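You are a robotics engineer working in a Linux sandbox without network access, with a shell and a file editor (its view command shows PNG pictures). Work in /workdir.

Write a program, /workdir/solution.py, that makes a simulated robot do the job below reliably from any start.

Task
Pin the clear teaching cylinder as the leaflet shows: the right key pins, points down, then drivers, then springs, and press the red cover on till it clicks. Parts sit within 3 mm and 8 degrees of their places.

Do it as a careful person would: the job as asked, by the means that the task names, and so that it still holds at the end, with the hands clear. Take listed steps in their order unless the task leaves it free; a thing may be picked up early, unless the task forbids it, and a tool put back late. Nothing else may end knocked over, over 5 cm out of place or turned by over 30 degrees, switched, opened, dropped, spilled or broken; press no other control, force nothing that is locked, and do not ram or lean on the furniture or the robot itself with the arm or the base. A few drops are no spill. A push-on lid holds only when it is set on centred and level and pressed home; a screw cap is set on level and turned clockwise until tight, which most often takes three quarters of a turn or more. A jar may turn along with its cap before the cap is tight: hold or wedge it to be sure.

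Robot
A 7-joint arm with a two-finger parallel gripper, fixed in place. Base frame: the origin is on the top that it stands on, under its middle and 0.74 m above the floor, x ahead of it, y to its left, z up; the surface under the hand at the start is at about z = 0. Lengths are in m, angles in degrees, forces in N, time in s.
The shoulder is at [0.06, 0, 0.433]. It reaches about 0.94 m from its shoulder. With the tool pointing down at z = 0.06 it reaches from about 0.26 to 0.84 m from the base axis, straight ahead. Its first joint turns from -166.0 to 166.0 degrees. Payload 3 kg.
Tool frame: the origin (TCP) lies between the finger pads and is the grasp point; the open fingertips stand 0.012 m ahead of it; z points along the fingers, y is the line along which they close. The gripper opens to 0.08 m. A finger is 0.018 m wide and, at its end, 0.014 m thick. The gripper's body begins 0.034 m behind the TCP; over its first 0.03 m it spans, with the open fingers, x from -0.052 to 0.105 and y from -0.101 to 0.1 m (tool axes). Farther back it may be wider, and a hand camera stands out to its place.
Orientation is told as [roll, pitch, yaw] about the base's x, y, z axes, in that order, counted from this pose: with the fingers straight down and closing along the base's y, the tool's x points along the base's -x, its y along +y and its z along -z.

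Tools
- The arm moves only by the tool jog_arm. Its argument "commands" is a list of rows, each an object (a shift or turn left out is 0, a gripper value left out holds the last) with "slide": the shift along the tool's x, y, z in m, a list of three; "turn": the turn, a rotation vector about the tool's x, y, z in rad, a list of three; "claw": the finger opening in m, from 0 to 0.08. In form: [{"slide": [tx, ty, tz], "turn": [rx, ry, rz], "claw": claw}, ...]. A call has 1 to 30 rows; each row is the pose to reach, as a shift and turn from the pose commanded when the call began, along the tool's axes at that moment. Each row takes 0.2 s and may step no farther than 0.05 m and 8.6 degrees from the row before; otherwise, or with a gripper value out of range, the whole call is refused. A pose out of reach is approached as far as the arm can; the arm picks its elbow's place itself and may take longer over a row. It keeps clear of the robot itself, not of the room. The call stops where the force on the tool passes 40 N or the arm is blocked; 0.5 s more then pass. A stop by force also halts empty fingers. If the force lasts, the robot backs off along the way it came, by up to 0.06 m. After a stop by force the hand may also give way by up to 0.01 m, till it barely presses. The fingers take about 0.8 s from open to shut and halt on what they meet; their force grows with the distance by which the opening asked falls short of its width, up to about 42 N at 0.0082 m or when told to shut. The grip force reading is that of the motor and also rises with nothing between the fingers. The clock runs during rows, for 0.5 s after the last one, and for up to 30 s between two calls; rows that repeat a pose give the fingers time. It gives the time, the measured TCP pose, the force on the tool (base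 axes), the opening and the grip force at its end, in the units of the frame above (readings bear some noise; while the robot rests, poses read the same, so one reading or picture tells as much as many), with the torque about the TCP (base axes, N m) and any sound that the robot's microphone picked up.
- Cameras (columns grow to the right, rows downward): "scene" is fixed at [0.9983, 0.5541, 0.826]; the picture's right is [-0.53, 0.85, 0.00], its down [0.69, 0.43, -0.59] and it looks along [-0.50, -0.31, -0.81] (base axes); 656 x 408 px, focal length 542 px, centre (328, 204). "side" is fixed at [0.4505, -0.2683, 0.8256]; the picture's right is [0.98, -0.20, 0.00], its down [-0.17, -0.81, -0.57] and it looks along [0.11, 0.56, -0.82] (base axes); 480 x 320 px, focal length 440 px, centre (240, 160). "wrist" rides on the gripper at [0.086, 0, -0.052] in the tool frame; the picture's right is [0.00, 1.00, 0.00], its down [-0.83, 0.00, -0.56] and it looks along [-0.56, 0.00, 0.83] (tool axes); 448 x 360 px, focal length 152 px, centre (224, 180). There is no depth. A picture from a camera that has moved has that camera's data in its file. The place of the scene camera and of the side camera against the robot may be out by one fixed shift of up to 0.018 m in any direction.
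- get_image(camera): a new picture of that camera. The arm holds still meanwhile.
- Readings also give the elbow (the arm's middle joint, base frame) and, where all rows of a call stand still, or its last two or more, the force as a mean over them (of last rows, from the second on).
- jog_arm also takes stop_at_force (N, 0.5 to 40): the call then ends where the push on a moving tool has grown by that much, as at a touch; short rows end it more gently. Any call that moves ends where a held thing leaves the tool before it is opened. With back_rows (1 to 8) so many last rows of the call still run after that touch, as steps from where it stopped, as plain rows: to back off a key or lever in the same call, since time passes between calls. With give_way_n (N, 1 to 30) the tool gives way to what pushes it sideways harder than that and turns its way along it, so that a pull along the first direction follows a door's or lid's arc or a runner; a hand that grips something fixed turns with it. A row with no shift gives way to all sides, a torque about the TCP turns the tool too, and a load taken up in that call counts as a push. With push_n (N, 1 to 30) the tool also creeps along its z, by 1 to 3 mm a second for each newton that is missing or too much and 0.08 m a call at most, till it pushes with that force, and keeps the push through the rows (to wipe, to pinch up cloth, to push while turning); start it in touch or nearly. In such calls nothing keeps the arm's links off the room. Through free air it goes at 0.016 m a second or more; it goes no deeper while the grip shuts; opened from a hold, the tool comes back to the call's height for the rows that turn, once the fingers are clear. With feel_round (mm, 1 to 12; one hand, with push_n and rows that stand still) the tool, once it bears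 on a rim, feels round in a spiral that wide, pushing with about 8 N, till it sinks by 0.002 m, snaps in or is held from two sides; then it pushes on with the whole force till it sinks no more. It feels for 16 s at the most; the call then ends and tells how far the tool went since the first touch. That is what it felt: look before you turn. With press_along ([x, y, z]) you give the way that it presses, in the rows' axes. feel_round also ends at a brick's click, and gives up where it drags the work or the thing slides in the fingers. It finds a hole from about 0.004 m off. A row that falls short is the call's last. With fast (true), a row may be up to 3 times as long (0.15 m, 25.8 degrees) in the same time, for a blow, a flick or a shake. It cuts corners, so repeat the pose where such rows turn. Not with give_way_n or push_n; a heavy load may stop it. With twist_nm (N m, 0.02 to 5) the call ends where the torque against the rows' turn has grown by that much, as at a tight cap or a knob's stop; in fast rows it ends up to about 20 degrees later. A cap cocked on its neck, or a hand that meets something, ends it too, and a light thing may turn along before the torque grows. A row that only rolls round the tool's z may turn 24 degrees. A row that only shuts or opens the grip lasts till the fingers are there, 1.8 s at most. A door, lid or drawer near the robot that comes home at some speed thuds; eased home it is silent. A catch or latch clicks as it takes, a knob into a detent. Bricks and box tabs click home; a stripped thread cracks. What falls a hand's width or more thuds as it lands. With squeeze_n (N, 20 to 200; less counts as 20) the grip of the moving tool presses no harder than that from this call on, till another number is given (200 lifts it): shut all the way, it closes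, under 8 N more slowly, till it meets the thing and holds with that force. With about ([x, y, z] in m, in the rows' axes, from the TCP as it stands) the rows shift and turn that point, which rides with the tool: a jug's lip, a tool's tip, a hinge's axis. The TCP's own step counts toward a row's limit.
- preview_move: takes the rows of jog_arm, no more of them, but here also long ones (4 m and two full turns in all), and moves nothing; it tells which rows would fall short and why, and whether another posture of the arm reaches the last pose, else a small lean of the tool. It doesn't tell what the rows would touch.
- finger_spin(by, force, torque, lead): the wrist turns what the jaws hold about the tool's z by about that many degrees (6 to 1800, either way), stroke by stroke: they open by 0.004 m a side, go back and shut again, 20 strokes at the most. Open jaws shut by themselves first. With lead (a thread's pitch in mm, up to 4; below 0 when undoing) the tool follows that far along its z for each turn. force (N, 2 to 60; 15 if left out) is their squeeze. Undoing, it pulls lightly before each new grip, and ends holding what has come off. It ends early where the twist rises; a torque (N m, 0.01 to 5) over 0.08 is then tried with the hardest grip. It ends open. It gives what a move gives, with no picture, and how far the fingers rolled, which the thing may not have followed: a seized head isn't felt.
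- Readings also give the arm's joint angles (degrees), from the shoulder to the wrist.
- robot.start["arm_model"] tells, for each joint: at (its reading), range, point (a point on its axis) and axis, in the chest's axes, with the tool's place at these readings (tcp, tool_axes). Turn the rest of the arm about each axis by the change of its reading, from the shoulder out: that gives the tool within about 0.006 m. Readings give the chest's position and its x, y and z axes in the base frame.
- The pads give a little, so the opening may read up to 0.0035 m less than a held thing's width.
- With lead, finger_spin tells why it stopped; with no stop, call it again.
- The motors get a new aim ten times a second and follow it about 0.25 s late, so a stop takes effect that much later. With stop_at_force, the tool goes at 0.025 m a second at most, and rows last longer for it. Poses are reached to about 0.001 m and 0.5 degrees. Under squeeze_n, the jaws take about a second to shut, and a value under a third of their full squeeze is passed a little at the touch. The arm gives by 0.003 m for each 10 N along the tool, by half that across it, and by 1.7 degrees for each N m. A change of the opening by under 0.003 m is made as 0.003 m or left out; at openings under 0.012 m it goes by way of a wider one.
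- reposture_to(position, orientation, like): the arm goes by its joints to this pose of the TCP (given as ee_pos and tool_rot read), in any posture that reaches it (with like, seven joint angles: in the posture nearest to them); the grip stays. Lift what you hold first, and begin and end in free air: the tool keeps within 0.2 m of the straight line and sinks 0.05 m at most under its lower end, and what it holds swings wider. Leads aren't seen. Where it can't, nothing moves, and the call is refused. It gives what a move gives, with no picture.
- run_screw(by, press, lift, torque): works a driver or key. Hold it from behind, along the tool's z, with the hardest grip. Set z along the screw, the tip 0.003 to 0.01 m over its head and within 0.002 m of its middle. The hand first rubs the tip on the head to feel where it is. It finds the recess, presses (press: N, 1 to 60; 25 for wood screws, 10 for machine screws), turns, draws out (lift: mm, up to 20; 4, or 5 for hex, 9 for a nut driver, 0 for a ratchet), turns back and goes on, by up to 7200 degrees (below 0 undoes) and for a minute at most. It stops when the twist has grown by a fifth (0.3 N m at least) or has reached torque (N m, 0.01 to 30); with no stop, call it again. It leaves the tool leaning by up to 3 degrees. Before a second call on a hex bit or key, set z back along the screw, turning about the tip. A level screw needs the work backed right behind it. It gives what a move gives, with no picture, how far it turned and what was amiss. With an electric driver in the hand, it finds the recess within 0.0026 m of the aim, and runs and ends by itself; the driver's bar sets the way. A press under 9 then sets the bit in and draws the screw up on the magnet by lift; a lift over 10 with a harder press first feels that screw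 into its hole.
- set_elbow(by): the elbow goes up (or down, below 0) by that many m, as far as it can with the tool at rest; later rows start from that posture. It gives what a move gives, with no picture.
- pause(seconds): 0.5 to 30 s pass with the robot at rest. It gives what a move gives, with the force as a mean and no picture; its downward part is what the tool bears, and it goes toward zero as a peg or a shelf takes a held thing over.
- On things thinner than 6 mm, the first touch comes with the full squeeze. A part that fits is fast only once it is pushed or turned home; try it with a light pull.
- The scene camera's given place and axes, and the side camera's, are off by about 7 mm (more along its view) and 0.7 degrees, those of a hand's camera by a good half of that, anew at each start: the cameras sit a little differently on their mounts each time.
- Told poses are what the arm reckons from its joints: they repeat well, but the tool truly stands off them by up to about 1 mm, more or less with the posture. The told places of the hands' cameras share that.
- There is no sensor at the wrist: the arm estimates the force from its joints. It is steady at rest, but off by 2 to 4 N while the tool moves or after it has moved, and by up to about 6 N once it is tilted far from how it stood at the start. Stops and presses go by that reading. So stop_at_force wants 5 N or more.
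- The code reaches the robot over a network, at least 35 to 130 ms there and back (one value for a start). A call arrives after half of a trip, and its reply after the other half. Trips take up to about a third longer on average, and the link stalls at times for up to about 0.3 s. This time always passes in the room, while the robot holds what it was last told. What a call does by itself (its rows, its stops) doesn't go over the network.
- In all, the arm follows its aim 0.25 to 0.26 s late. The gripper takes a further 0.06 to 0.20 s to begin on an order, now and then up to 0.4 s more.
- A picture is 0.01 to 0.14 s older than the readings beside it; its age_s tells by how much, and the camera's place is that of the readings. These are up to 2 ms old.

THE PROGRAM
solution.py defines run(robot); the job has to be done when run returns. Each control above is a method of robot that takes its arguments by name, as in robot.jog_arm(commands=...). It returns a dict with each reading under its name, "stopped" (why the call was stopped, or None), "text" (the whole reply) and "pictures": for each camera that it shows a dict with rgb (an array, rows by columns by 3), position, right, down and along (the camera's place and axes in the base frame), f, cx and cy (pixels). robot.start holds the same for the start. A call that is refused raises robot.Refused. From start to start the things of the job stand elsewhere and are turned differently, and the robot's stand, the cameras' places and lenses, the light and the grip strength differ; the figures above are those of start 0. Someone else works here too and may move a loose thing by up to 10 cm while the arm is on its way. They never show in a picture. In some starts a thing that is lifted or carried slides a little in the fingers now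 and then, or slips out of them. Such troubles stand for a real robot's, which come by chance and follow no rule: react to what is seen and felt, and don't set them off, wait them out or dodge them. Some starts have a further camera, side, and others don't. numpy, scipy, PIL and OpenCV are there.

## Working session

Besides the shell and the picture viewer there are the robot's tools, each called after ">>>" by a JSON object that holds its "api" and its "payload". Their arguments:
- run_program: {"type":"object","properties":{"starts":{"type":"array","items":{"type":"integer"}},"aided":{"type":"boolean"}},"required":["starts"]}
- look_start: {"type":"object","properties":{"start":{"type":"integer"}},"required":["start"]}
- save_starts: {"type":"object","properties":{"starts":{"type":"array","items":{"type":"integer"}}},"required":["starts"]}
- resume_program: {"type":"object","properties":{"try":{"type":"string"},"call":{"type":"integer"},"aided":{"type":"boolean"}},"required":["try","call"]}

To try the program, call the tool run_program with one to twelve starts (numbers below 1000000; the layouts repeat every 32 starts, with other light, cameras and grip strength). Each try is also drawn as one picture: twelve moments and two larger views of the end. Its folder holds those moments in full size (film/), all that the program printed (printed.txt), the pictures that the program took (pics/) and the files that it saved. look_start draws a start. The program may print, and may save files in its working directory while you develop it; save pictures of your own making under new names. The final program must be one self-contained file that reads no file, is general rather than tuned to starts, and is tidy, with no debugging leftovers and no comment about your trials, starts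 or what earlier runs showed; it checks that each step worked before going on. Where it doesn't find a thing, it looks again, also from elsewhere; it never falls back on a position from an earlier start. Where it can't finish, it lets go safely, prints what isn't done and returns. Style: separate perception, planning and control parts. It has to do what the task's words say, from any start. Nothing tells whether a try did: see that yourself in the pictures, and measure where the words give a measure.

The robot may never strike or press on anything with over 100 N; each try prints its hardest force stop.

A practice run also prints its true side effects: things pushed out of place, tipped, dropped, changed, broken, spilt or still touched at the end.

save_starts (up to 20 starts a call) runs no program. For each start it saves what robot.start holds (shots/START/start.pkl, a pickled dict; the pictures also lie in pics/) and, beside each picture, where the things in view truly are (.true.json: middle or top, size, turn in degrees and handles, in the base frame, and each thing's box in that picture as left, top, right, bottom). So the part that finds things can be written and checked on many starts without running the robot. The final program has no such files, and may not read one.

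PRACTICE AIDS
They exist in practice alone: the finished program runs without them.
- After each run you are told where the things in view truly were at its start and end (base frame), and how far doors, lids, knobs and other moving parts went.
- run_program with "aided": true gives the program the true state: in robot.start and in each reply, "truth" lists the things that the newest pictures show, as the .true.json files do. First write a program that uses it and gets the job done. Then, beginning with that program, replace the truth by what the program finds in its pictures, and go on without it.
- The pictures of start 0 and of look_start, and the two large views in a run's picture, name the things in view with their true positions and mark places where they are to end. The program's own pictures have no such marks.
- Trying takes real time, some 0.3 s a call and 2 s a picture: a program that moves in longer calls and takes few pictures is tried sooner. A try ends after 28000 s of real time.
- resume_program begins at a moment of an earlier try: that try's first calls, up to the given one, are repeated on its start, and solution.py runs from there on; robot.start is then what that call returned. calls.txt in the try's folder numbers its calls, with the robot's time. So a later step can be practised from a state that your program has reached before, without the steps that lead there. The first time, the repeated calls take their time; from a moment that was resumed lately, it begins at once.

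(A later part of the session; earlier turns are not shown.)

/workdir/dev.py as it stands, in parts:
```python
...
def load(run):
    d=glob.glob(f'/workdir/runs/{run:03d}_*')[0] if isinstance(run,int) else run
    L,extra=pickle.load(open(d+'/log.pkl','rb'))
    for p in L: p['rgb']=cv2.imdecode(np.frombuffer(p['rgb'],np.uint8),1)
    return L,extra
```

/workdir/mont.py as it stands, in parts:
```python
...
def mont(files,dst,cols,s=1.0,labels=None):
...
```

View /workdir/v/a.png

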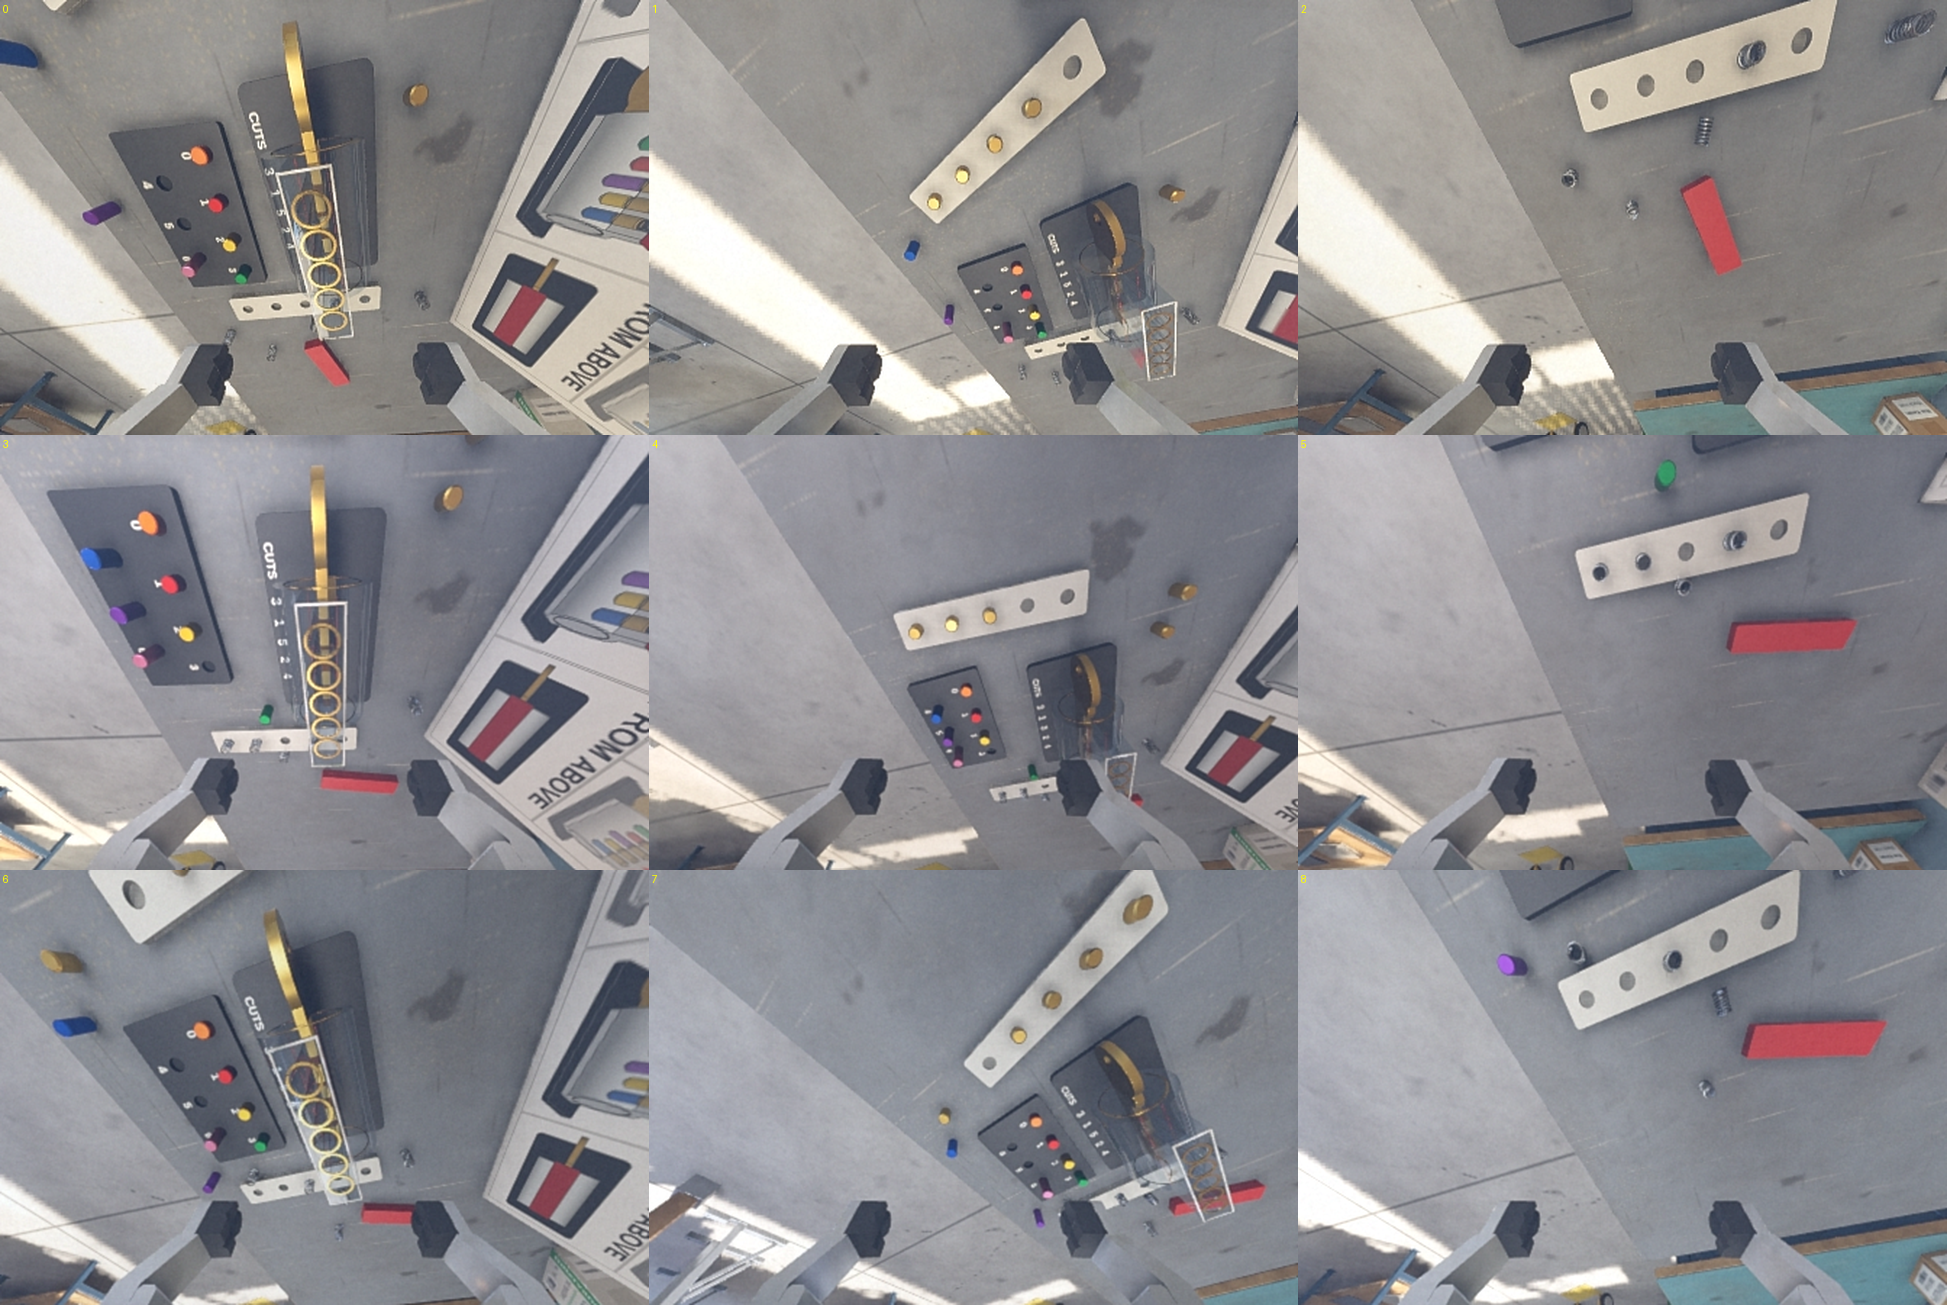

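```bash
cd /workdir && ls && wc -l src/*.py && cat src/a_head.py src/b_view.py
```

```text
__pycache__
body.py
build.sh
dev.py
devlog.py
geo.py
kin.py
lib0.py
mont.py
pics
runs
shots
solution.py
src
start0
t_cal.py
tab.py
tw.py
up.py
v
   81 src/a_head.py
  171 src/b_view.py
  107 src/c_cyl.py
   42 src/d_fix.py
  152 src/m_plan.py
   54 src/p_arm.py
  607 total
"""Pin a clear teaching cylinder: key pins, drivers, springs, then the cover.

The file has four parts: the shapes of the things, perception, planning and
control.  Lengths are in metres, angles in radians unless a name says otherwise.
"""
import itertools
from dataclasses import dataclass, field, replace

import cv2
import numpy as np
from scipy import ndimage
from scipy.optimize import least_squares, minimize
from scipy.spatial.transform import Rotation

# =============================================================================
# Shapes of the things
# =============================================================================

# The cylinder's frame: x runs from the key's bow along the row of chambers.
TOP_Z = 0.128                        # the face with the chambers' mouths
SHEAR_Z = 0.081                      # where the right key pins end
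PITCH = 0.021
OUTLINE = np.array([0.1225, 0.025])  # the white line round that face
RING_RADIUS = 0.0093                 # the brass ring round each mouth
PLATE_SIZE, PLATE_X = np.array([0.194, 0.109]), -0.012
BOW_CENTRE, BOW_RADIUS = np.array([-0.099, 0.0, 0.049]), 0.033
BOARD_Z = 0.010                      # height of the plate, the tray and the strips

TRAY_SIZE = np.array([0.180, 0.102])
STRIP_SIZE = np.array([0.211, 0.044])
SOCKET_Z = 0.004                     # floor of the sockets in the tray and the strips
COVER_SIZE = np.array([0.131, 0.033, 0.016])
LEAFLET_SIZE, LEAFLET_LEAN = np.array([0.420, 0.297]), np.radians(30)

RADIUS = 0.007                       # of all pins and springs
LENGTH = {"orange": 0.019, "red": 0.022, "yellow": 0.025, "green": 0.028, "blue": 0.031,
          "purple": 0.034, "pink": 0.037, "driver": 0.022, "spring": 0.024}
KEY_PINS = ("green", "red", "purple", "yellow", "blue")  # the leaflet's order, from the bow

UP = np.array([0.0, 0.0, 1.0])


def unit(v):
    return v / np.linalg.norm(v, axis=-1, keepdims=True)


def turn(axis, angle):
    """Rotation matrix about a named axis."""
    return Rotation.from_euler(axis, angle).as_matrix()


def heading(yaw):
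    return np.array([np.cos(yaw), np.sin(yaw), 0.0])


def wrap(angle, period=2 * np.pi):
    return (angle + period / 2) % period - period / 2


@dataclass
class Flat:
    """The place of a thing that rests level."""
    x: float
    y: float
    yaw: float

    @property
    def axes(self):
        return turn("z", self.yaw)

    def at(self, local):
        """Base frame places of points given in the thing's frame."""
        return np.asarray(local, float) @ self.axes.T + [self.x, self.y, 0.0]

    def local(self, points):
        return (np.asarray(points, float) - [self.x, self.y, 0.0]) @ self.axes

    def reversed(self):
        return Flat(self.x, self.y, wrap(self.yaw + np.pi))


# =============================================================================
# Perception
# =============================================================================

class View:
    """A picture with its camera.  `mount` corrects the told place and axes."""

    def __init__(self, picture, mount=None, hidden=None):
        self.rgb = np.ascontiguousarray(picture["rgb"], dtype=np.float32)
        u, _, vt = np.linalg.svd(np.array([picture[k] for k in ("right", "down", "along")]).T)
        self.told = np.array(picture["position"], float), u @ vt
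        self.f = picture["f"]
        self.centre = np.array([picture["cx"], picture["cy"]]) - 0.5
        self.free = np.ones(self.rgb.shape[:2], np.float32)
        if hidden is not None:
            self.free[hidden] = 0.0
        self.set_mount(np.zeros(6) if mount is None else mount)

    def set_mount(self, mount):
        origin, axes = self.told
        self.origin = origin + axes @ mount[:3]
        self.axes = axes @ Rotation.from_rotvec(mount[3:]).as_matrix()

    def project(self, points):
        local = (np.asarray(points) - self.origin) @ self.axes
        return local[..., :2] / np.maximum(local[..., 2:], 1e-4) * self.f + self.centre

    def rays(self, pixels):
        xy = (np.asarray(pixels, float) - self.centre) / self.f
        return np.concatenate([xy, np.ones_like(xy[..., :1])], -1) @ self.axes.T

    def on_level(self, pixels, z):
        rays = self.rays(pixels)
        return self.origin + rays * (z - self.origin[2]) / np.minimum(rays[..., 2:], -1e-3)

    def scale(self, point):
        """Pixels for each metre at a point."""
        return self.f / max((point - self.origin) @ self.axes[:, 2], 1e-3)

    def sample(self, image, points):
        """The values of a picture-sized array where the points appear; zero outside."""
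        pixels = np.clip(self.project(points), -10, 1e4).astype(np.float32)
        grid = pixels if pixels.ndim == 3 else pixels.reshape(1, -1, 2)
        values = cv2.remap(image, grid[..., 0], grid[..., 1], cv2.INTER_LINEAR)
        return values.reshape(pixels.shape[:-1] + image.shape[2:])

    def sees(self, points):
        return self.sample(self.free, points) > 0.99

    @property
    def white(self):
        return self.rgb.min(2)

    @property
    def grey(self):
        return self.rgb.mean(2)

    @property
    def brass(self):
        return self.rgb @ np.array([0.7, 0.3, -1.0], np.float32)


def blur(image, sigma):
    return cv2.GaussianBlur(image, (0, 0), sigma)


class Chart:
    """A square patch of a level plane, on which pictures are laid out as seen from above."""

    def __init__(self, centre, half, cell):
        self.cell = cell
        self.corner = np.asarray(centre[:2]) - half
        steps = np.arange(int(2 * half / cell) + 1) * cell
        self.x, self.y = np.meshgrid(self.corner[0] + steps, self.corner[1] + steps)

    def points(self, z):
        return np.stack([self.x, self.y, np.full_like(self.x, z)], -1)

    def lay_out(self, view, image, z):
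        return view.sample(image, self.points(z))

    def mean_over(self, chart, local, yaw):
        """At each cell, the chart's mean over a pattern of points turned by yaw."""
        cells = np.round((local @ turn("z", yaw).T)[:, :2] / self.cell).astype(int)
        reach = np.abs(cells).max()
        kernel = np.zeros((2 * reach + 1, 2 * reach + 1), np.float32)
        np.add.at(kernel, (cells[:, 1] + reach, cells[:, 0] + reach), 1.0 / len(cells))
        return cv2.filter2D(chart, -1, kernel, borderType=cv2.BORDER_CONSTANT)

    def best_places(self, score_at, yaws, count, apart):
        """The best (score, place) pairs, no two of them nearer than `apart`."""
        best = np.full(self.x.shape, -np.inf, np.float32)
        best_yaw = np.zeros_like(best)
        for yaw in yaws:
            score = score_at(yaw)
            best_yaw[score > best] = yaw
            best = np.maximum(best, score)
        places = []
        for _ in range(count):
            i = np.unravel_index(best.argmax(), best.shape)
            places.append((float(best[i]), Flat(self.x[i], self.y[i], float(best_yaw[i]))))
            best[np.hypot(self.x - self.x[i], self.y - self.y[i]) < apart] = -np.inf
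        return places


def rectangle_rim(size, spacing, corner=0.002):
    """Points along a rectangle's sides, and the outward normals there."""
    points, normals = [], []
    for axis, sign in itertools.product((0, 1), (-1, 1)):
        reach = size[1 - axis] / 2 - corner
        for along in np.linspace(-reach, reach, max(3, int(2 * reach / spacing))):
            point, normal = np.zeros(3), np.zeros(3)
            point[axis], point[1 - axis], normal[axis] = sign * size[axis] / 2, along, sign
            points.append(point)
            normals.append(normal)
    return np.array(points), np.array(normals)


def ridge_offsets(profiles, step, width, reach):
    """Offset and strength of the brightest line that crosses each profile."""
    sigma = width / step
    return peak_offsets(-ndimage.gaussian_filter1d(profiles, sigma, axis=1, order=2) * sigma ** 2,
                        step, reach)


def peak_offsets(response, step, reach):
    """Offset from the middle and height of each row's peak; no height if it has none."""
    middle, span = response.shape[1] // 2, int(round(reach / step))
    index = response[:, middle - span:middle + span + 1].argmax(1) + middle - span
    before, peak, after = (response[np.arange(len(index)), index + k] for k in (-1, 0, 1))
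    fine = np.clip(0.5 * (before - after) / np.minimum(before - 2 * peak + after, -1e-6), -1, 1)
    return (index - middle + fine) * step, np.where((peak >= before) & (peak >= after), peak, 0.0)


@dataclass
class Marks:
    """Pixels at which the lines of a model were found, with the lines' normals."""
    local: np.ndarray
    pixels: np.ndarray
    normals: np.ndarray

    @staticmethod
    def found(view, local, points, normals, tangents, offsets, good):
        along = view.project(points + 1e-4 * tangents) - view.project(points)
        across = unit(np.stack([along[:, 1], -along[:, 0]], 1) + 1e-12)
        pixels = view.project(points + offsets[:, None] * normals)
        return Marks(local[good], pixels[good], across[good])

    def misses(self, view, points):
        return ((view.project(points) - self.pixels) * self.normals).sum(1)


def robust_fit(residuals, start, scale=0.3):
    return least_squares(residuals, start, loss="cauchy", f_scale=scale, x_scale=1e-3, max_nfev=60).x


def hand_view(picture, mount, gap):
    """A view from the hand camera, with the palm and the fingers masked."""
    sine, cosine = 0.5625, 0.8268
    bare = View(dict(picture, position=CAMERA_PLACE, right=(0, 1, 0), down=(-cosine, 0, -sine),
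                     along=(-sine, 0, cosine)), mount)
    hidden = np.zeros(bare.free.shape, np.uint8)
    hidden[int(bare.project([0.022, 0.0, -0.032])[1]):] = 1
    for side in (-1, 1):
        for part in (FINGER[:, 2] > -0.0091, FINGER[:, 2] < -0.0089):
            corners = bare.project((FINGER[part] + [0, gap / 2, 0]) * [1, side, 1])
            cv2.fillConvexPoly(hidden, cv2.convexHull(np.round(corners).astype(np.int32)), 1)
    margin = 5 if mount.any() else 15
    return View(picture, mount, cv2.dilate(hidden, np.ones((margin, margin), np.uint8)) > 0)
```

```bash
cd /workdir && cat src/c_cyl.py src/d_fix.py
```

```text
# ---- The cylinder -----------------------------------------------------------

def chamber(index, z=TOP_Z):
    """A point on a chamber's axis, in the cylinder's frame."""
    return np.array([(index - 2) * PITCH, 0.0, z])


def top_pattern():
    """Points and normals of the white outline and the brass rings, and which are brass."""
    points, normals = rectangle_rim(OUTLINE, 0.0025)
    angles = np.radians(np.r_[np.linspace(28, 152, 12), np.linspace(208, 332, 12)])
    radial = np.array([heading(a) for a in angles])
    rings = np.concatenate([chamber(k, 0.0) + RING_RADIUS * radial for k in range(5)])
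    is_ring = np.arange(len(points) + len(rings)) >= len(points)
    return np.r_[points, rings] + TOP_Z * UP, np.r_[normals, np.tile(radial, (5, 1))], is_ring


TOP_POINTS, TOP_NORMALS, IS_RING = top_pattern()


def search_cylinder(view, centre, half, count=1):
    """Likely places of the cylinder in a patch, each with a score of about 0 to 1."""
    chart = Chart(centre, half, 0.0015)
    lines = []
    for image, full in ((view.white, 20.0), (view.brass, 8.0)):
        laid = chart.lay_out(view, image, TOP_Z)
        ridges = np.clip((blur(laid, 0.6) - blur(laid, 2.0)) / full, -1, 1)
        lines.append(ridges * (chart.lay_out(view, view.free, TOP_Z) > 0.99))
    rings = TOP_POINTS[IS_RING]
    sides = [TOP_POINTS[~IS_RING & (sign * TOP_POINTS[:, 1] > 0)] for sign in (-1, 1)]

    def score_at(yaw):
        terms = [chart.mean_over(lines[0], side, yaw) for side in sides]
        terms.append(chart.mean_over(lines[1], rings, yaw))
        return np.cbrt(np.prod(np.maximum(terms, 0), 0))

    places = chart.best_places(score_at, np.radians(np.arange(0, 180, 2.0)), count, 0.06)
    return [(score, bow_first(view, place)) for score, place in places]


def bow_first(view, place):
    """Of the two ways round, the one that has the key's bow where it is seen."""
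    angles = np.linspace(0, np.pi, 15)
    arc = np.stack([np.cos(angles), 0 * angles, np.sin(angles)], 1)
    bow = np.concatenate([BOW_CENTRE + share * BOW_RADIUS * arc for share in (0.5, 0.7, 0.9)])
    brass = view.brass - np.median(view.brass)
    return max((place, place.reversed()), key=lambda p: np.median(view.sample(brass, p.at(bow))))


def mark_top(view, points, normals, reach):
    """Find the outline and the rings near the given points of the cylinder's top."""
    step = 0.00025
    across = np.arange(-reach - 0.003, reach + 0.003 + step / 2, step)
    lines = points[:, None] + across[None, :, None] * normals[:, None]
    profiles = np.where(IS_RING[:, None], view.sample(view.brass, lines), view.sample(view.white, lines))
    offsets, strength = ridge_offsets(profiles, step, 0.0008, reach)
    seen = view.sees(lines).all(1)
    good = seen & (strength > np.where(IS_RING, 3.0, 6.0))
    return Marks.found(view, TOP_POINTS, points, normals, np.cross(normals, UP), offsets, good), seen


def fit_cylinder(view, guess, reach=0.012, free_height=False):
    """The cylinder's place near a guess, with the marks that show it; None if it isn't there."""
    lines = [np.clip((image - blur(image, 2.5)) / full, -1, 1)
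             for image, full in ((view.white, 20.0), (view.brass, 10.0))]
    steps = np.arange(-reach, reach + 1e-6, 0.001)
    lifts = np.arange(-0.012, 0.0121, 0.002) if free_height else [0.0]
    shifts = np.array(list(itertools.product(steps, steps, [0.0])))
    best = -np.inf, None
    for lift, swing in itertools.product(lifts, np.radians([-4, -2, 0, 2, 4])):
        points = replace(guess, yaw=guess.yaw + swing).at(TOP_POINTS[::3] + lift * UP) + shifts[:, None]
        ring = IS_RING[::3]
        score = view.sample(lines[0], points[:, ~ring]).sum(1) + view.sample(lines[1], points[:, ring]).sum(1)
        if score.max() > best[0]:
            dx, dy, _ = shifts[score.argmax()]
            best = score.max(), np.array([guess.x + dx, guess.y + dy, guess.yaw + swing, lift])

    def misses(x):
        lift_penalty = 0.0 if free_height else x[3] / 0.002
        return np.r_[marks.misses(view, Flat(*x[:3]).at(marks.local + x[3] * UP)), lift_penalty]

    x = best[1]
    for search in (0.002, 0.001):
        place = Flat(*x[:3])
        marks, seen = mark_top(view, place.at(TOP_POINTS + x[3] * UP), TOP_NORMALS @ place.axes.T, search)
        if len(marks.local) < 50:
            return None
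        x = robust_fit(misses, x)
    if (np.abs(misses(x)) < 0.5).sum() < max(45, 0.45 * seen.sum()):
        return None
    return Flat(*x[:3]), marks


def calibrate_mount(views, all_marks, guess):
    """The hand camera's true seat on its mount, and the cylinder's place, from several views."""
    def misses(x):
        terms = [x[3:6] / 0.01, x[6:] / 0.02]
        for view, marks in zip(views, all_marks):
            view.set_mount(x[3:])
            terms.append(marks.misses(view, Flat(*x[:3]).at(marks.local)))
        return np.concatenate(terms)

    start = np.r_[guess.x, guess.y, guess.yaw, np.zeros(6)]
    x = robust_fit(misses, robust_fit(misses, start, scale=10.0))
    return x[3:], Flat(*x[:3]), float(np.median(np.abs(misses(x))))


# ---- The leaflet, the tray, the strips and the cover --------------------------

def on_leaflet(flat_points):
    """From (across, up from the middle) on the sheet to the leaflet's frame."""
    rise = flat_points[:, 1] + LEAFLET_SIZE[1] / 2
    return np.stack([flat_points[:, 0], rise * np.sin(LEAFLET_LEAN), rise * np.cos(LEAFLET_LEAN)], 1)


def find_leaflet(views, centre):
    """The place of the leaflet's lower edge: a pale sheet that faces the work."""
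    rim, normals = rectangle_rim(LEAFLET_SIZE, 0.02, 0.02)
    papers = [cv2.morphologyEx(v.rgb[..., :2].mean(2), cv2.MORPH_CLOSE, np.ones((3, 3))) for v in views]

    def scores(places, band):
        cos, sin = np.cos(places[:, 2:]), np.sin(places[:, 2:])
        ends = []
        for local in (on_leaflet(rim - band * normals), on_leaflet(rim + band * normals)):
            ends.append(np.stack([places[:, :1] + cos * local[:, 0] - sin * local[:, 1],
                                  places[:, 1:2] + sin * local[:, 0] + cos * local[:, 1],
                                  local[:, 2] + 0 * cos], -1))
        total = 0.0
        for view, paper in zip(views, papers):
            inside, outside = (view.sample(paper, end) for end in ends)
            contrast = np.clip((inside - outside) / (inside + 1) / 0.2, -1, 1)
            total = total + (contrast * view.sees(ends[0]) * view.sees(ends[1])).mean(1)
        return total

    def grid(*axes):
        return np.array(list(itertools.product(*axes)))

    steps = np.arange(-0.42, 0.421, 0.02)
    places = grid(steps, steps, np.radians(np.arange(0, 360, 6.0)))
    away = np.sum(places[:, :2] * np.c_[-np.sin(places[:, 2]), np.cos(places[:, 2])], 1)
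    places = places[(away > 0.07) & (np.hypot(places[:, 0], places[:, 1]) < 0.42)] + [*centre[:2], 0]
    for band, keep in ((0.02, 12), (0.01, 4), (0.005, 1)):
        score = np.concatenate([scores(chunk, band) for chunk in np.array_split(places, len(places) // 5000 + 1)])
        best = places[np.argsort(-score)[:keep]]
        near = np.linspace(-band, band, 7)
        places = (best[:, None] + grid(near, near, near * 4)).reshape(-1, 3)
    return Flat(*best[0])
```

```bash
cd /workdir && cat src/m_plan.py src/p_arm.py; cat dev.py devlog.py build.sh body.py t_cal.py mont.py up.py
```

```text
# =============================================================================
# Planning
# =============================================================================

FINGERS_DOWN = np.diag([-1.0, 1.0, -1.0])
FINGER_REACH, FINGER_HALF_WIDTH, FINGER_THICKNESS = 0.012, 0.009, 0.014
CAMERA_PLACE = np.array([0.086, 0.0, -0.052])


@dataclass
class Pose:
    """A pose of the tool.  Pitch above zero raises the camera's side; yaw is not wrapped."""
    p: np.ndarray
    yaw: float
    pitch: float = 0.0
    roll: float = 0.0

    @property
    def axes(self):
        return turn("xyz", [self.roll, self.pitch, self.yaw]) @ FINGERS_DOWN

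    def at(self, local):
        return np.asarray(local) @ self.axes.T + self.p

    def local(self, points):
        return (np.asarray(points) - self.p) @ self.axes

    def moved(self, shift):
        return replace(self, p=self.p + shift)

    def at_height(self, z):
        return replace(self, p=np.array([self.p[0], self.p[1], z]))

    def placing(self, local, point):
        """The pose with these axes that has a point of the tool at a given place."""
        return replace(self, p=point - self.axes @ local)

    def towards(self, other, step, angle_step):
        """Evenly spaced poses from here (left out) to another pose."""
        start, end = (np.r_[q.p, q.yaw, q.pitch, q.roll] for q in (self, other))
        way = end - start
        count = int(max(np.linalg.norm(way[:3]) / step, np.linalg.norm(way[3:]) / angle_step)) + 1
        return [Pose(x[:3], *x[3:]) for x in start + way * np.arange(1, count + 1)[:, None] / count]


class Kinematics:
    """The arm's joints, from the model that the robot gives."""

    def __init__(self, start):
        model, chest = start["arm_model"], np.array(start["chest axes"]).T
        origin = np.array(start["chest position"])
        self.zero, self.limits = np.radians(model["at"]), np.radians(model["range"])
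        self.points = np.array(model["point"]) @ chest.T + origin
        self.axes = unit(np.array(model["axis"]) @ chest.T)
        self.tcp, self.tool = chest @ model["tcp"] + origin, chest @ np.array(model["tool_axes"]).T

    def bearing(self, point):
        """The direction of a point, seen from the first joint."""
        return np.arctan2(point[1] - self.points[0, 1], point[0] - self.points[0, 0])

    def unwound(self, pose):
        """The same pose, with its yaw counted so that the last joint lies within its range."""
        middle = self.bearing(pose.p) - self.limits[6].mean()
        return replace(pose, yaw=middle + wrap(pose.yaw - middle))

    def forward(self, joints):
        turns = Rotation.from_rotvec(self.axes * (joints - self.zero)[:, None]).as_matrix()
        rotation, shift, points, axes = np.eye(3), np.zeros(3), [], []
        for point, axis, step in zip(self.points, self.axes, turns):
            points.append(rotation @ point + shift)
            axes.append(rotation @ axis)
            shift, rotation = shift + rotation @ (point - step @ point), rotation @ step
        return rotation @ self.tcp + shift, rotation @ self.tool, np.array(points), np.array(axes)

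    def solve(self, pose):
        """Joint angles for a pose, elbow up and clear of the limits; None if there are none."""
        bearing, goal = self.bearing(pose.p), pose.axes
        joints = np.array([bearing, 0.7, 0.0, 2.0, 0.0, 0.5, bearing - pose.yaw])
        low, high = self.limits[:, 0] + 0.05, self.limits[:, 1] - 0.05
        low[3], low[6], high[6] = np.radians(36), low[6] + 0.1, high[6] - 0.1
        for _ in range(40):
            joints = np.clip(joints, low, high)
            tcp, tool, points, axes = self.forward(joints)
            error = np.r_[pose.p - tcp, 0.3 * Rotation.from_matrix(goal @ tool.T).as_rotvec()]
            if np.linalg.norm(error) < 3e-4:
                return joints
            jacobian = np.r_[np.cross(axes, tcp - points).T, 0.3 * axes.T] * [1, 1, 0.4, 1, 1, 1, 1]
            step = jacobian.T @ np.linalg.solve(jacobian @ jacobian.T + 1e-4 * np.eye(6), error)
            joints = joints + step * [1, 1, 0.4, 1, 1, 1, 1] * min(1.0, 0.4 / np.abs(step).max())
        return None

    def links(self, joints):
        """Balls (centres, radii) that hold the wrist and the forearm."""
        _, _, points, _ = self.forward(joints)
        forearm = points[4] + np.linspace(0, 1, 6)[:, None] * (points[3] - points[4])
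        return forearm, np.array([0.095, 0.085, 0.075, 0.07, 0.07, 0.08])


def box_surface(low, high, spacing):
    """Points on the faces of a box."""
    counts = np.ceil((np.array(high) - low) / spacing).astype(int) + 1
    cells = np.indices(counts).reshape(3, -1).T
    cells = cells[((cells == 0) | (cells == counts - 1)).any(1)]
    return low + cells / (counts - 1) * (np.array(high) - low)


HAND_BODY = np.concatenate([box_surface(*box) for box in (
    ((-0.020, -0.102, -0.050), (0.020, 0.102, -0.034), 0.010),  # palm
    ((-0.032, -0.104, -0.125), (0.032, 0.104, -0.050), 0.018),
    ((-0.053, -0.017, -0.083), (-0.025, 0.017, -0.045), 0.010),  # block on its back
    ((0.070, -0.015, -0.084), (0.106, 0.015, -0.047), 0.010),   # camera
    ((0.030, -0.010, -0.095), (0.070, 0.010, -0.065), 0.015),
    ((-0.075, -0.075, -0.150), (0.050, 0.050, -0.105), 0.025),  # wrist
    ((-0.050, -0.050, -0.270), (0.050, 0.050, -0.150), 0.025))])
FINGER = np.concatenate([
    box_surface((-FINGER_HALF_WIDTH, 0, -0.009), (FINGER_HALF_WIDTH, FINGER_THICKNESS, FINGER_REACH), 0.004),
    box_surface((-0.010, 0.010, -0.019), (0.010, 0.021, -0.009), 0.006),
    box_surface((-0.011, 0.012, -0.034), (0.011, 0.027, -0.019), 0.008)])


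def finger_points(gap):
    finger = FINGER + [0, gap / 2, 0]
    return np.r_[finger, finger * [1, -1, 1]]


class Obstacles:
    """Boxes that the arm has to keep off."""

    def __init__(self):
        self.centres, self.axes, self.halves = np.zeros((0, 3)), np.zeros((0, 3, 3)), np.zeros((0, 3))

    def add(self, centre, axes, size):
        self.centres, self.axes = np.r_[self.centres, [centre]], np.r_[self.axes, [axes]]
        self.halves = np.r_[self.halves, [np.array(size) / 2]]

    def add_block(self, place, size, height, x=0.0):
        self.add(place.at([x, 0, height / 2]), place.axes, [size[0], size[1], height])

    def distances(self, points, boxes=slice(None)):
        """For each point, how far off the nearest box is (below zero inside one)."""
        local = np.abs((points - self.centres[boxes, None]) @ self.axes[boxes]) - self.halves[boxes, None]
        distance = np.linalg.norm(np.maximum(local, 0), axis=2) + np.minimum(local.max(2), 0)
        return distance.min(0, initial=1.0)

    def clearance(self, points, enough=0.04):
        """The least distance of the points from the boxes, if it is under `enough`."""
        middle = points.mean(0)
        local = np.abs(((middle - self.centres)[:, None] @ self.axes)[:, 0]) - self.halves
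        near = np.linalg.norm(np.maximum(local, 0), axis=1) < np.linalg.norm(points - middle, axis=1).max() + enough
        return min(self.distances(points, near).min(), enough)


# =============================================================================
# Control
# =============================================================================

class Arm:
    """Moves the tool by absolute poses and takes pictures."""

    def __init__(self, robot):
        self.robot, self.reading = robot, robot.start
        self.kinematics = Kinematics(robot.start)
        self.mount = np.zeros(6)
        self.aim = self.kinematics.unwound(self.read_pose(0.0))

    def read_pose(self, yaw_near):
        roll, pitch, yaw = np.radians(self.reading["tool_rot"])
        return Pose(np.array(self.reading["ee_pos"]), yaw_near + wrap(yaw - yaw_near), pitch, roll)

    @property
    def pose(self):
        return self.read_pose(self.aim.yaw)

    @property
    def gap(self):
        return self.reading["finger_gap"]

    def follow(self, poses, claw=None, **options):
        """Go through poses, one in each row.  False if the arm was stopped."""
        for first in range(0, len(poses), 30):
            batch, axes = poses[first:first + 30], self.aim.axes
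            rows = [{"slide": self.aim.local(pose.p).tolist(),
                     "turn": Rotation.from_matrix(axes.T @ pose.axes).as_rotvec().tolist(),
                     **({} if claw is None else {"claw": claw})} for pose in batch]
            self.reading = self.robot.jog_arm(commands=rows, **options)
            self.aim = batch[-1]
            if self.reading["stopped"]:
                self.aim = min([self.aim] + batch, key=lambda q: np.linalg.norm(q.p - self.reading["ee_pos"]))
                self.aim = self.pose
                return False
        return True

    def move(self, *goals, step=0.04, rest=1, **options):
        poses = [self.aim]
        for goal in goals:
            poses += poses[-1].towards(goal, step, np.radians(8))
        return self.follow(poses[1:] + [poses[-1]] * rest, **options)

    def grip(self, claw, **options):
        self.follow([self.aim], claw, **options)

    def look(self, camera="wrist"):
        picture = self.robot.get_image(camera=camera)["pictures"][camera]
        return hand_view(picture, self.mount, self.gap) if camera == "wrist" else View(picture)


import glob,os,pickle,json,sys,types
src=''.join(open(f).read() for f in sorted(glob.glob('/workdir/src/*.py')))
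exec(compile(src,'/workdir/v/all.py','exec'))
open('/workdir/v/all.py','w').write(src)
from mont import mont
np.set_printoptions(precision=4,suppress=True,linewidth=160)
STARTS=[s for s in sorted(map(int,os.listdir('/workdir/shots'))) if os.path.exists(f'/workdir/shots/{s}/start.pkl')]
def shot(s): return pickle.load(open(f'/workdir/shots/{s}/start.pkl','rb'))
def truth(s):
    T={}
    for f in glob.glob(f'/workdir/shots/{s}/pics/*.true.json'):
        for t in json.load(open(f))['things']: T[(t['name'],tuple(t['centre']))]=t
    return list(T.values())
def load(run):
    d=glob.glob(f'/workdir/runs/{run:03d}_*')[0] if isinstance(run,int) else run
    L,extra=pickle.load(open(d+'/log.pkl','rb'))
    for p in L: p['rgb']=cv2.imdecode(np.frombuffer(p['rgb'],np.uint8),1)
    return L,extra


# ---- dev only ----
import pickle
LOG=[]
class Spy:
    def __init__(s,r):
        s._r=r; s.start=r.start; s.Refused=r.Refused; s.last=r.start; s.truth=r.start.get('truth'); s.tag=''
    def __getattr__(s,n):
        f=getattr(s._r,n)
        def call(**kw):
            r=f(**kw)
            if r.get('truth') is not None: s.truth=r['truth']
            if n=='get_image':
                p=dict(r['pictures'][kw['camera']]); p.update(cam=kw['camera'],truth=r.get('truth'),tag=s.tag,**{k:s.last.get(k) for k in('ee_pos','tool_rot','finger_gap','time','joint angles')})
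                LOG.append(p)
            elif 'ee_pos' in r: s.last=r
            return r
        return call
def save_log(extra=None):
    for p in LOG:
        if not isinstance(p['rgb'],bytes): p['rgb']=cv2.imencode('.png',p['rgb'])[1].tobytes()
    pickle.dump((LOG,extra),open('log.pkl','wb'))
#!/bin/bash
cd /workdir; cat src/*.py > v/clean.py
if [ "$1" = clean ]; then cp v/clean.py solution.py; else cat v/clean.py devlog.py ${1:-body.py} > solution.py; fi
python3 -m py_compile solution.py
def run(robot):
    robot=Spy(robot);arm=Arm(robot);K=arm.kinematics
    v=View(robot.start['pictures']['scene'])
    c=search_cylinder(v,v.on_level(v.centre,0.05),0.4)[0][1]
    def go(p,tag,**kw):
        p=K.unwound(p);ok=arm.move(p,**kw);robot.tag=tag
        print(tag,ok,(arm.pose.p-p.p).round(4)*1000,np.degrees(Rotation.from_matrix(p.axes.T@arm.pose.axes).as_rotvec()).round(1),arm.reading['joint angles'], None if K.solve(p) is None else np.degrees(K.solve(p)).round())
        return arm.look()
    arm.move(arm.aim.at_height(max(.31,arm.aim.p[2])),rest=0)
    b=K.bearing(c.at([0,0,0]))
    v=go(Pose(c.at([0,0,.30]),b),'over')
    c=search_cylinder(v,[c.x,c.y],0.12)[0][1]
    for d in(-90,0,90,180):
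        go(Pose(c.at([0,0,.19]),b+np.radians(d)),'cal')
    for u,w in((-.2,-.1),(-.15,.04),(0,-.16),(.2,-.13),(.17,.04)):
        t=c.at([u,w,0]);y=K.bearing(t)
        go(Pose(t+.03*heading(y)+.21*UP,y),'survey')
    arm.look('scene')
    save_log((c.x,c.y,c.yaw))
from dev import *
out={}
for d in sorted(glob.glob('runs/00[78]_*')):
    L,c=load(d);c=Flat(*c);s=int(d.split('start')[1])
    V=[];M=[];msg=''
    for p in L[:5]:
        v=hand_view(p,np.zeros(6),0.08);r=fit_cylinder(v,c,0.016,True)
        if r is None: msg+=' FAIL';continue
        V.append(v);M.append(r[1]);msg+=' %d'%len(r[1].local)
    m,c2,res=calibrate_mount(V,M,c)
    V=[hand_view(p,m,.08) for p in L[:-1]]
    F=[fit_cylinder(v,c2,0.004) for v in V]
    print(s,msg,'mount',(m[:3]*1e3).round(1),np.degrees(m[3:]).round(2),'res %.2f'%res,' '.join('-' if f is None else '(%.1f %.1f)'%tuple(1e3*c2.local([f[0].x,f[0].y,0])[:2]) for f in F))
    out[s]=(d,m,(c2.x,c2.y,c2.yaw))
pickle.dump(out,open('v/cals.pkl','wb'))
import sys
from PIL import Image, ImageDraw
def mont(files,dst,cols,s=1.0,labels=None):
    ims=[Image.open(f).convert('RGB') if isinstance(f,str) else Image.fromarray(f) for f in files]
    ims=[i.resize((int(i.width*s),int(i.height*s)),Image.LANCZOS) for i in ims]
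    w=max(i.width for i in ims);h=max(i.height for i in ims)
    rows=(len(ims)+cols-1)//cols
    M=Image.new('RGB',(w*cols,h*rows))
    for k,i in enumerate(ims):
        M.paste(i,((k%cols)*w,(k//cols)*h))
        l=labels[k] if labels else (files[k] if isinstance(files[k],str) else str(k))
        ImageDraw.Draw(M).text(((k%cols)*w+3,(k//cols)*h+3),str(l)[-44:],fill=(255,255,0))
    M.save(dst)
if __name__=='__main__':
    mont(sys.argv[4:],sys.argv[1],int(sys.argv[2]),float(sys.argv[3]))
import sys
from PIL import Image
def up(src,dst,s=2,box=None):
    im=Image.open(src).convert('RGB')
    if box: im=im.crop(box)
    im.resize((int(im.width*s),int(im.height*s)),Image.LANCZOS).save(dst)
if __name__=='__main__':
    a=sys.argv
    up(a[1],a[2],float(a[3]) if len(a)>3 else 2, tuple(map(int,a[4:8])) if len(a)>4 else None)
```

View /workdir/start0/pics/000_scene.png

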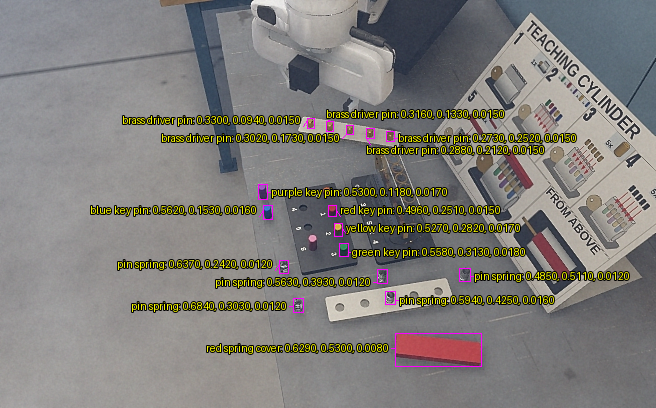

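```bash
cd /workdir && cat > t1.py <<'E'
from dev import *
L,c=load('runs/008_start16')
mont([p['rgb'] for p in L[:10]],'v/a.png',4,1.0,[p['tag'] for p in L[:10]])
print(L[5]['truth'][:3])
print(L[5].keys())
E
python3 t1.py
```

```text
[{'name': 'green key pin', 'centre': [0.632, 0.267, 0.018], 'size': [0.014, 0.014, 0.028], 'yaw': 46.0, 'tilt': 0, 'foot_top_z': [0.004, 0.032]}, {'name': 'brass driver pin', 'centre': [0.471, 0.039, 0.015], 'size': [0.014, 0.014, 0.022], 'yaw': 48.0, 'tilt': 0, 'foot_top_z': [0.004, 0.026]}, {'name': 'pin spring', 'centre': [0.669, 0.122, 0.012], 'size': [0.014, 0.014, 0.024], 'yaw': -54.0, 'tilt': 0, 'foot_top_z': [0.0, 0.024]}]
dict_keys(['position', 'right', 'down', 'along', 'f', 'cx', 'cy', 'age_s', 'rgb', 'cam', 'truth', 'tag', 'ee_pos', 'tool_rot', 'finger_gap', 'time', 'joint angles'])
```

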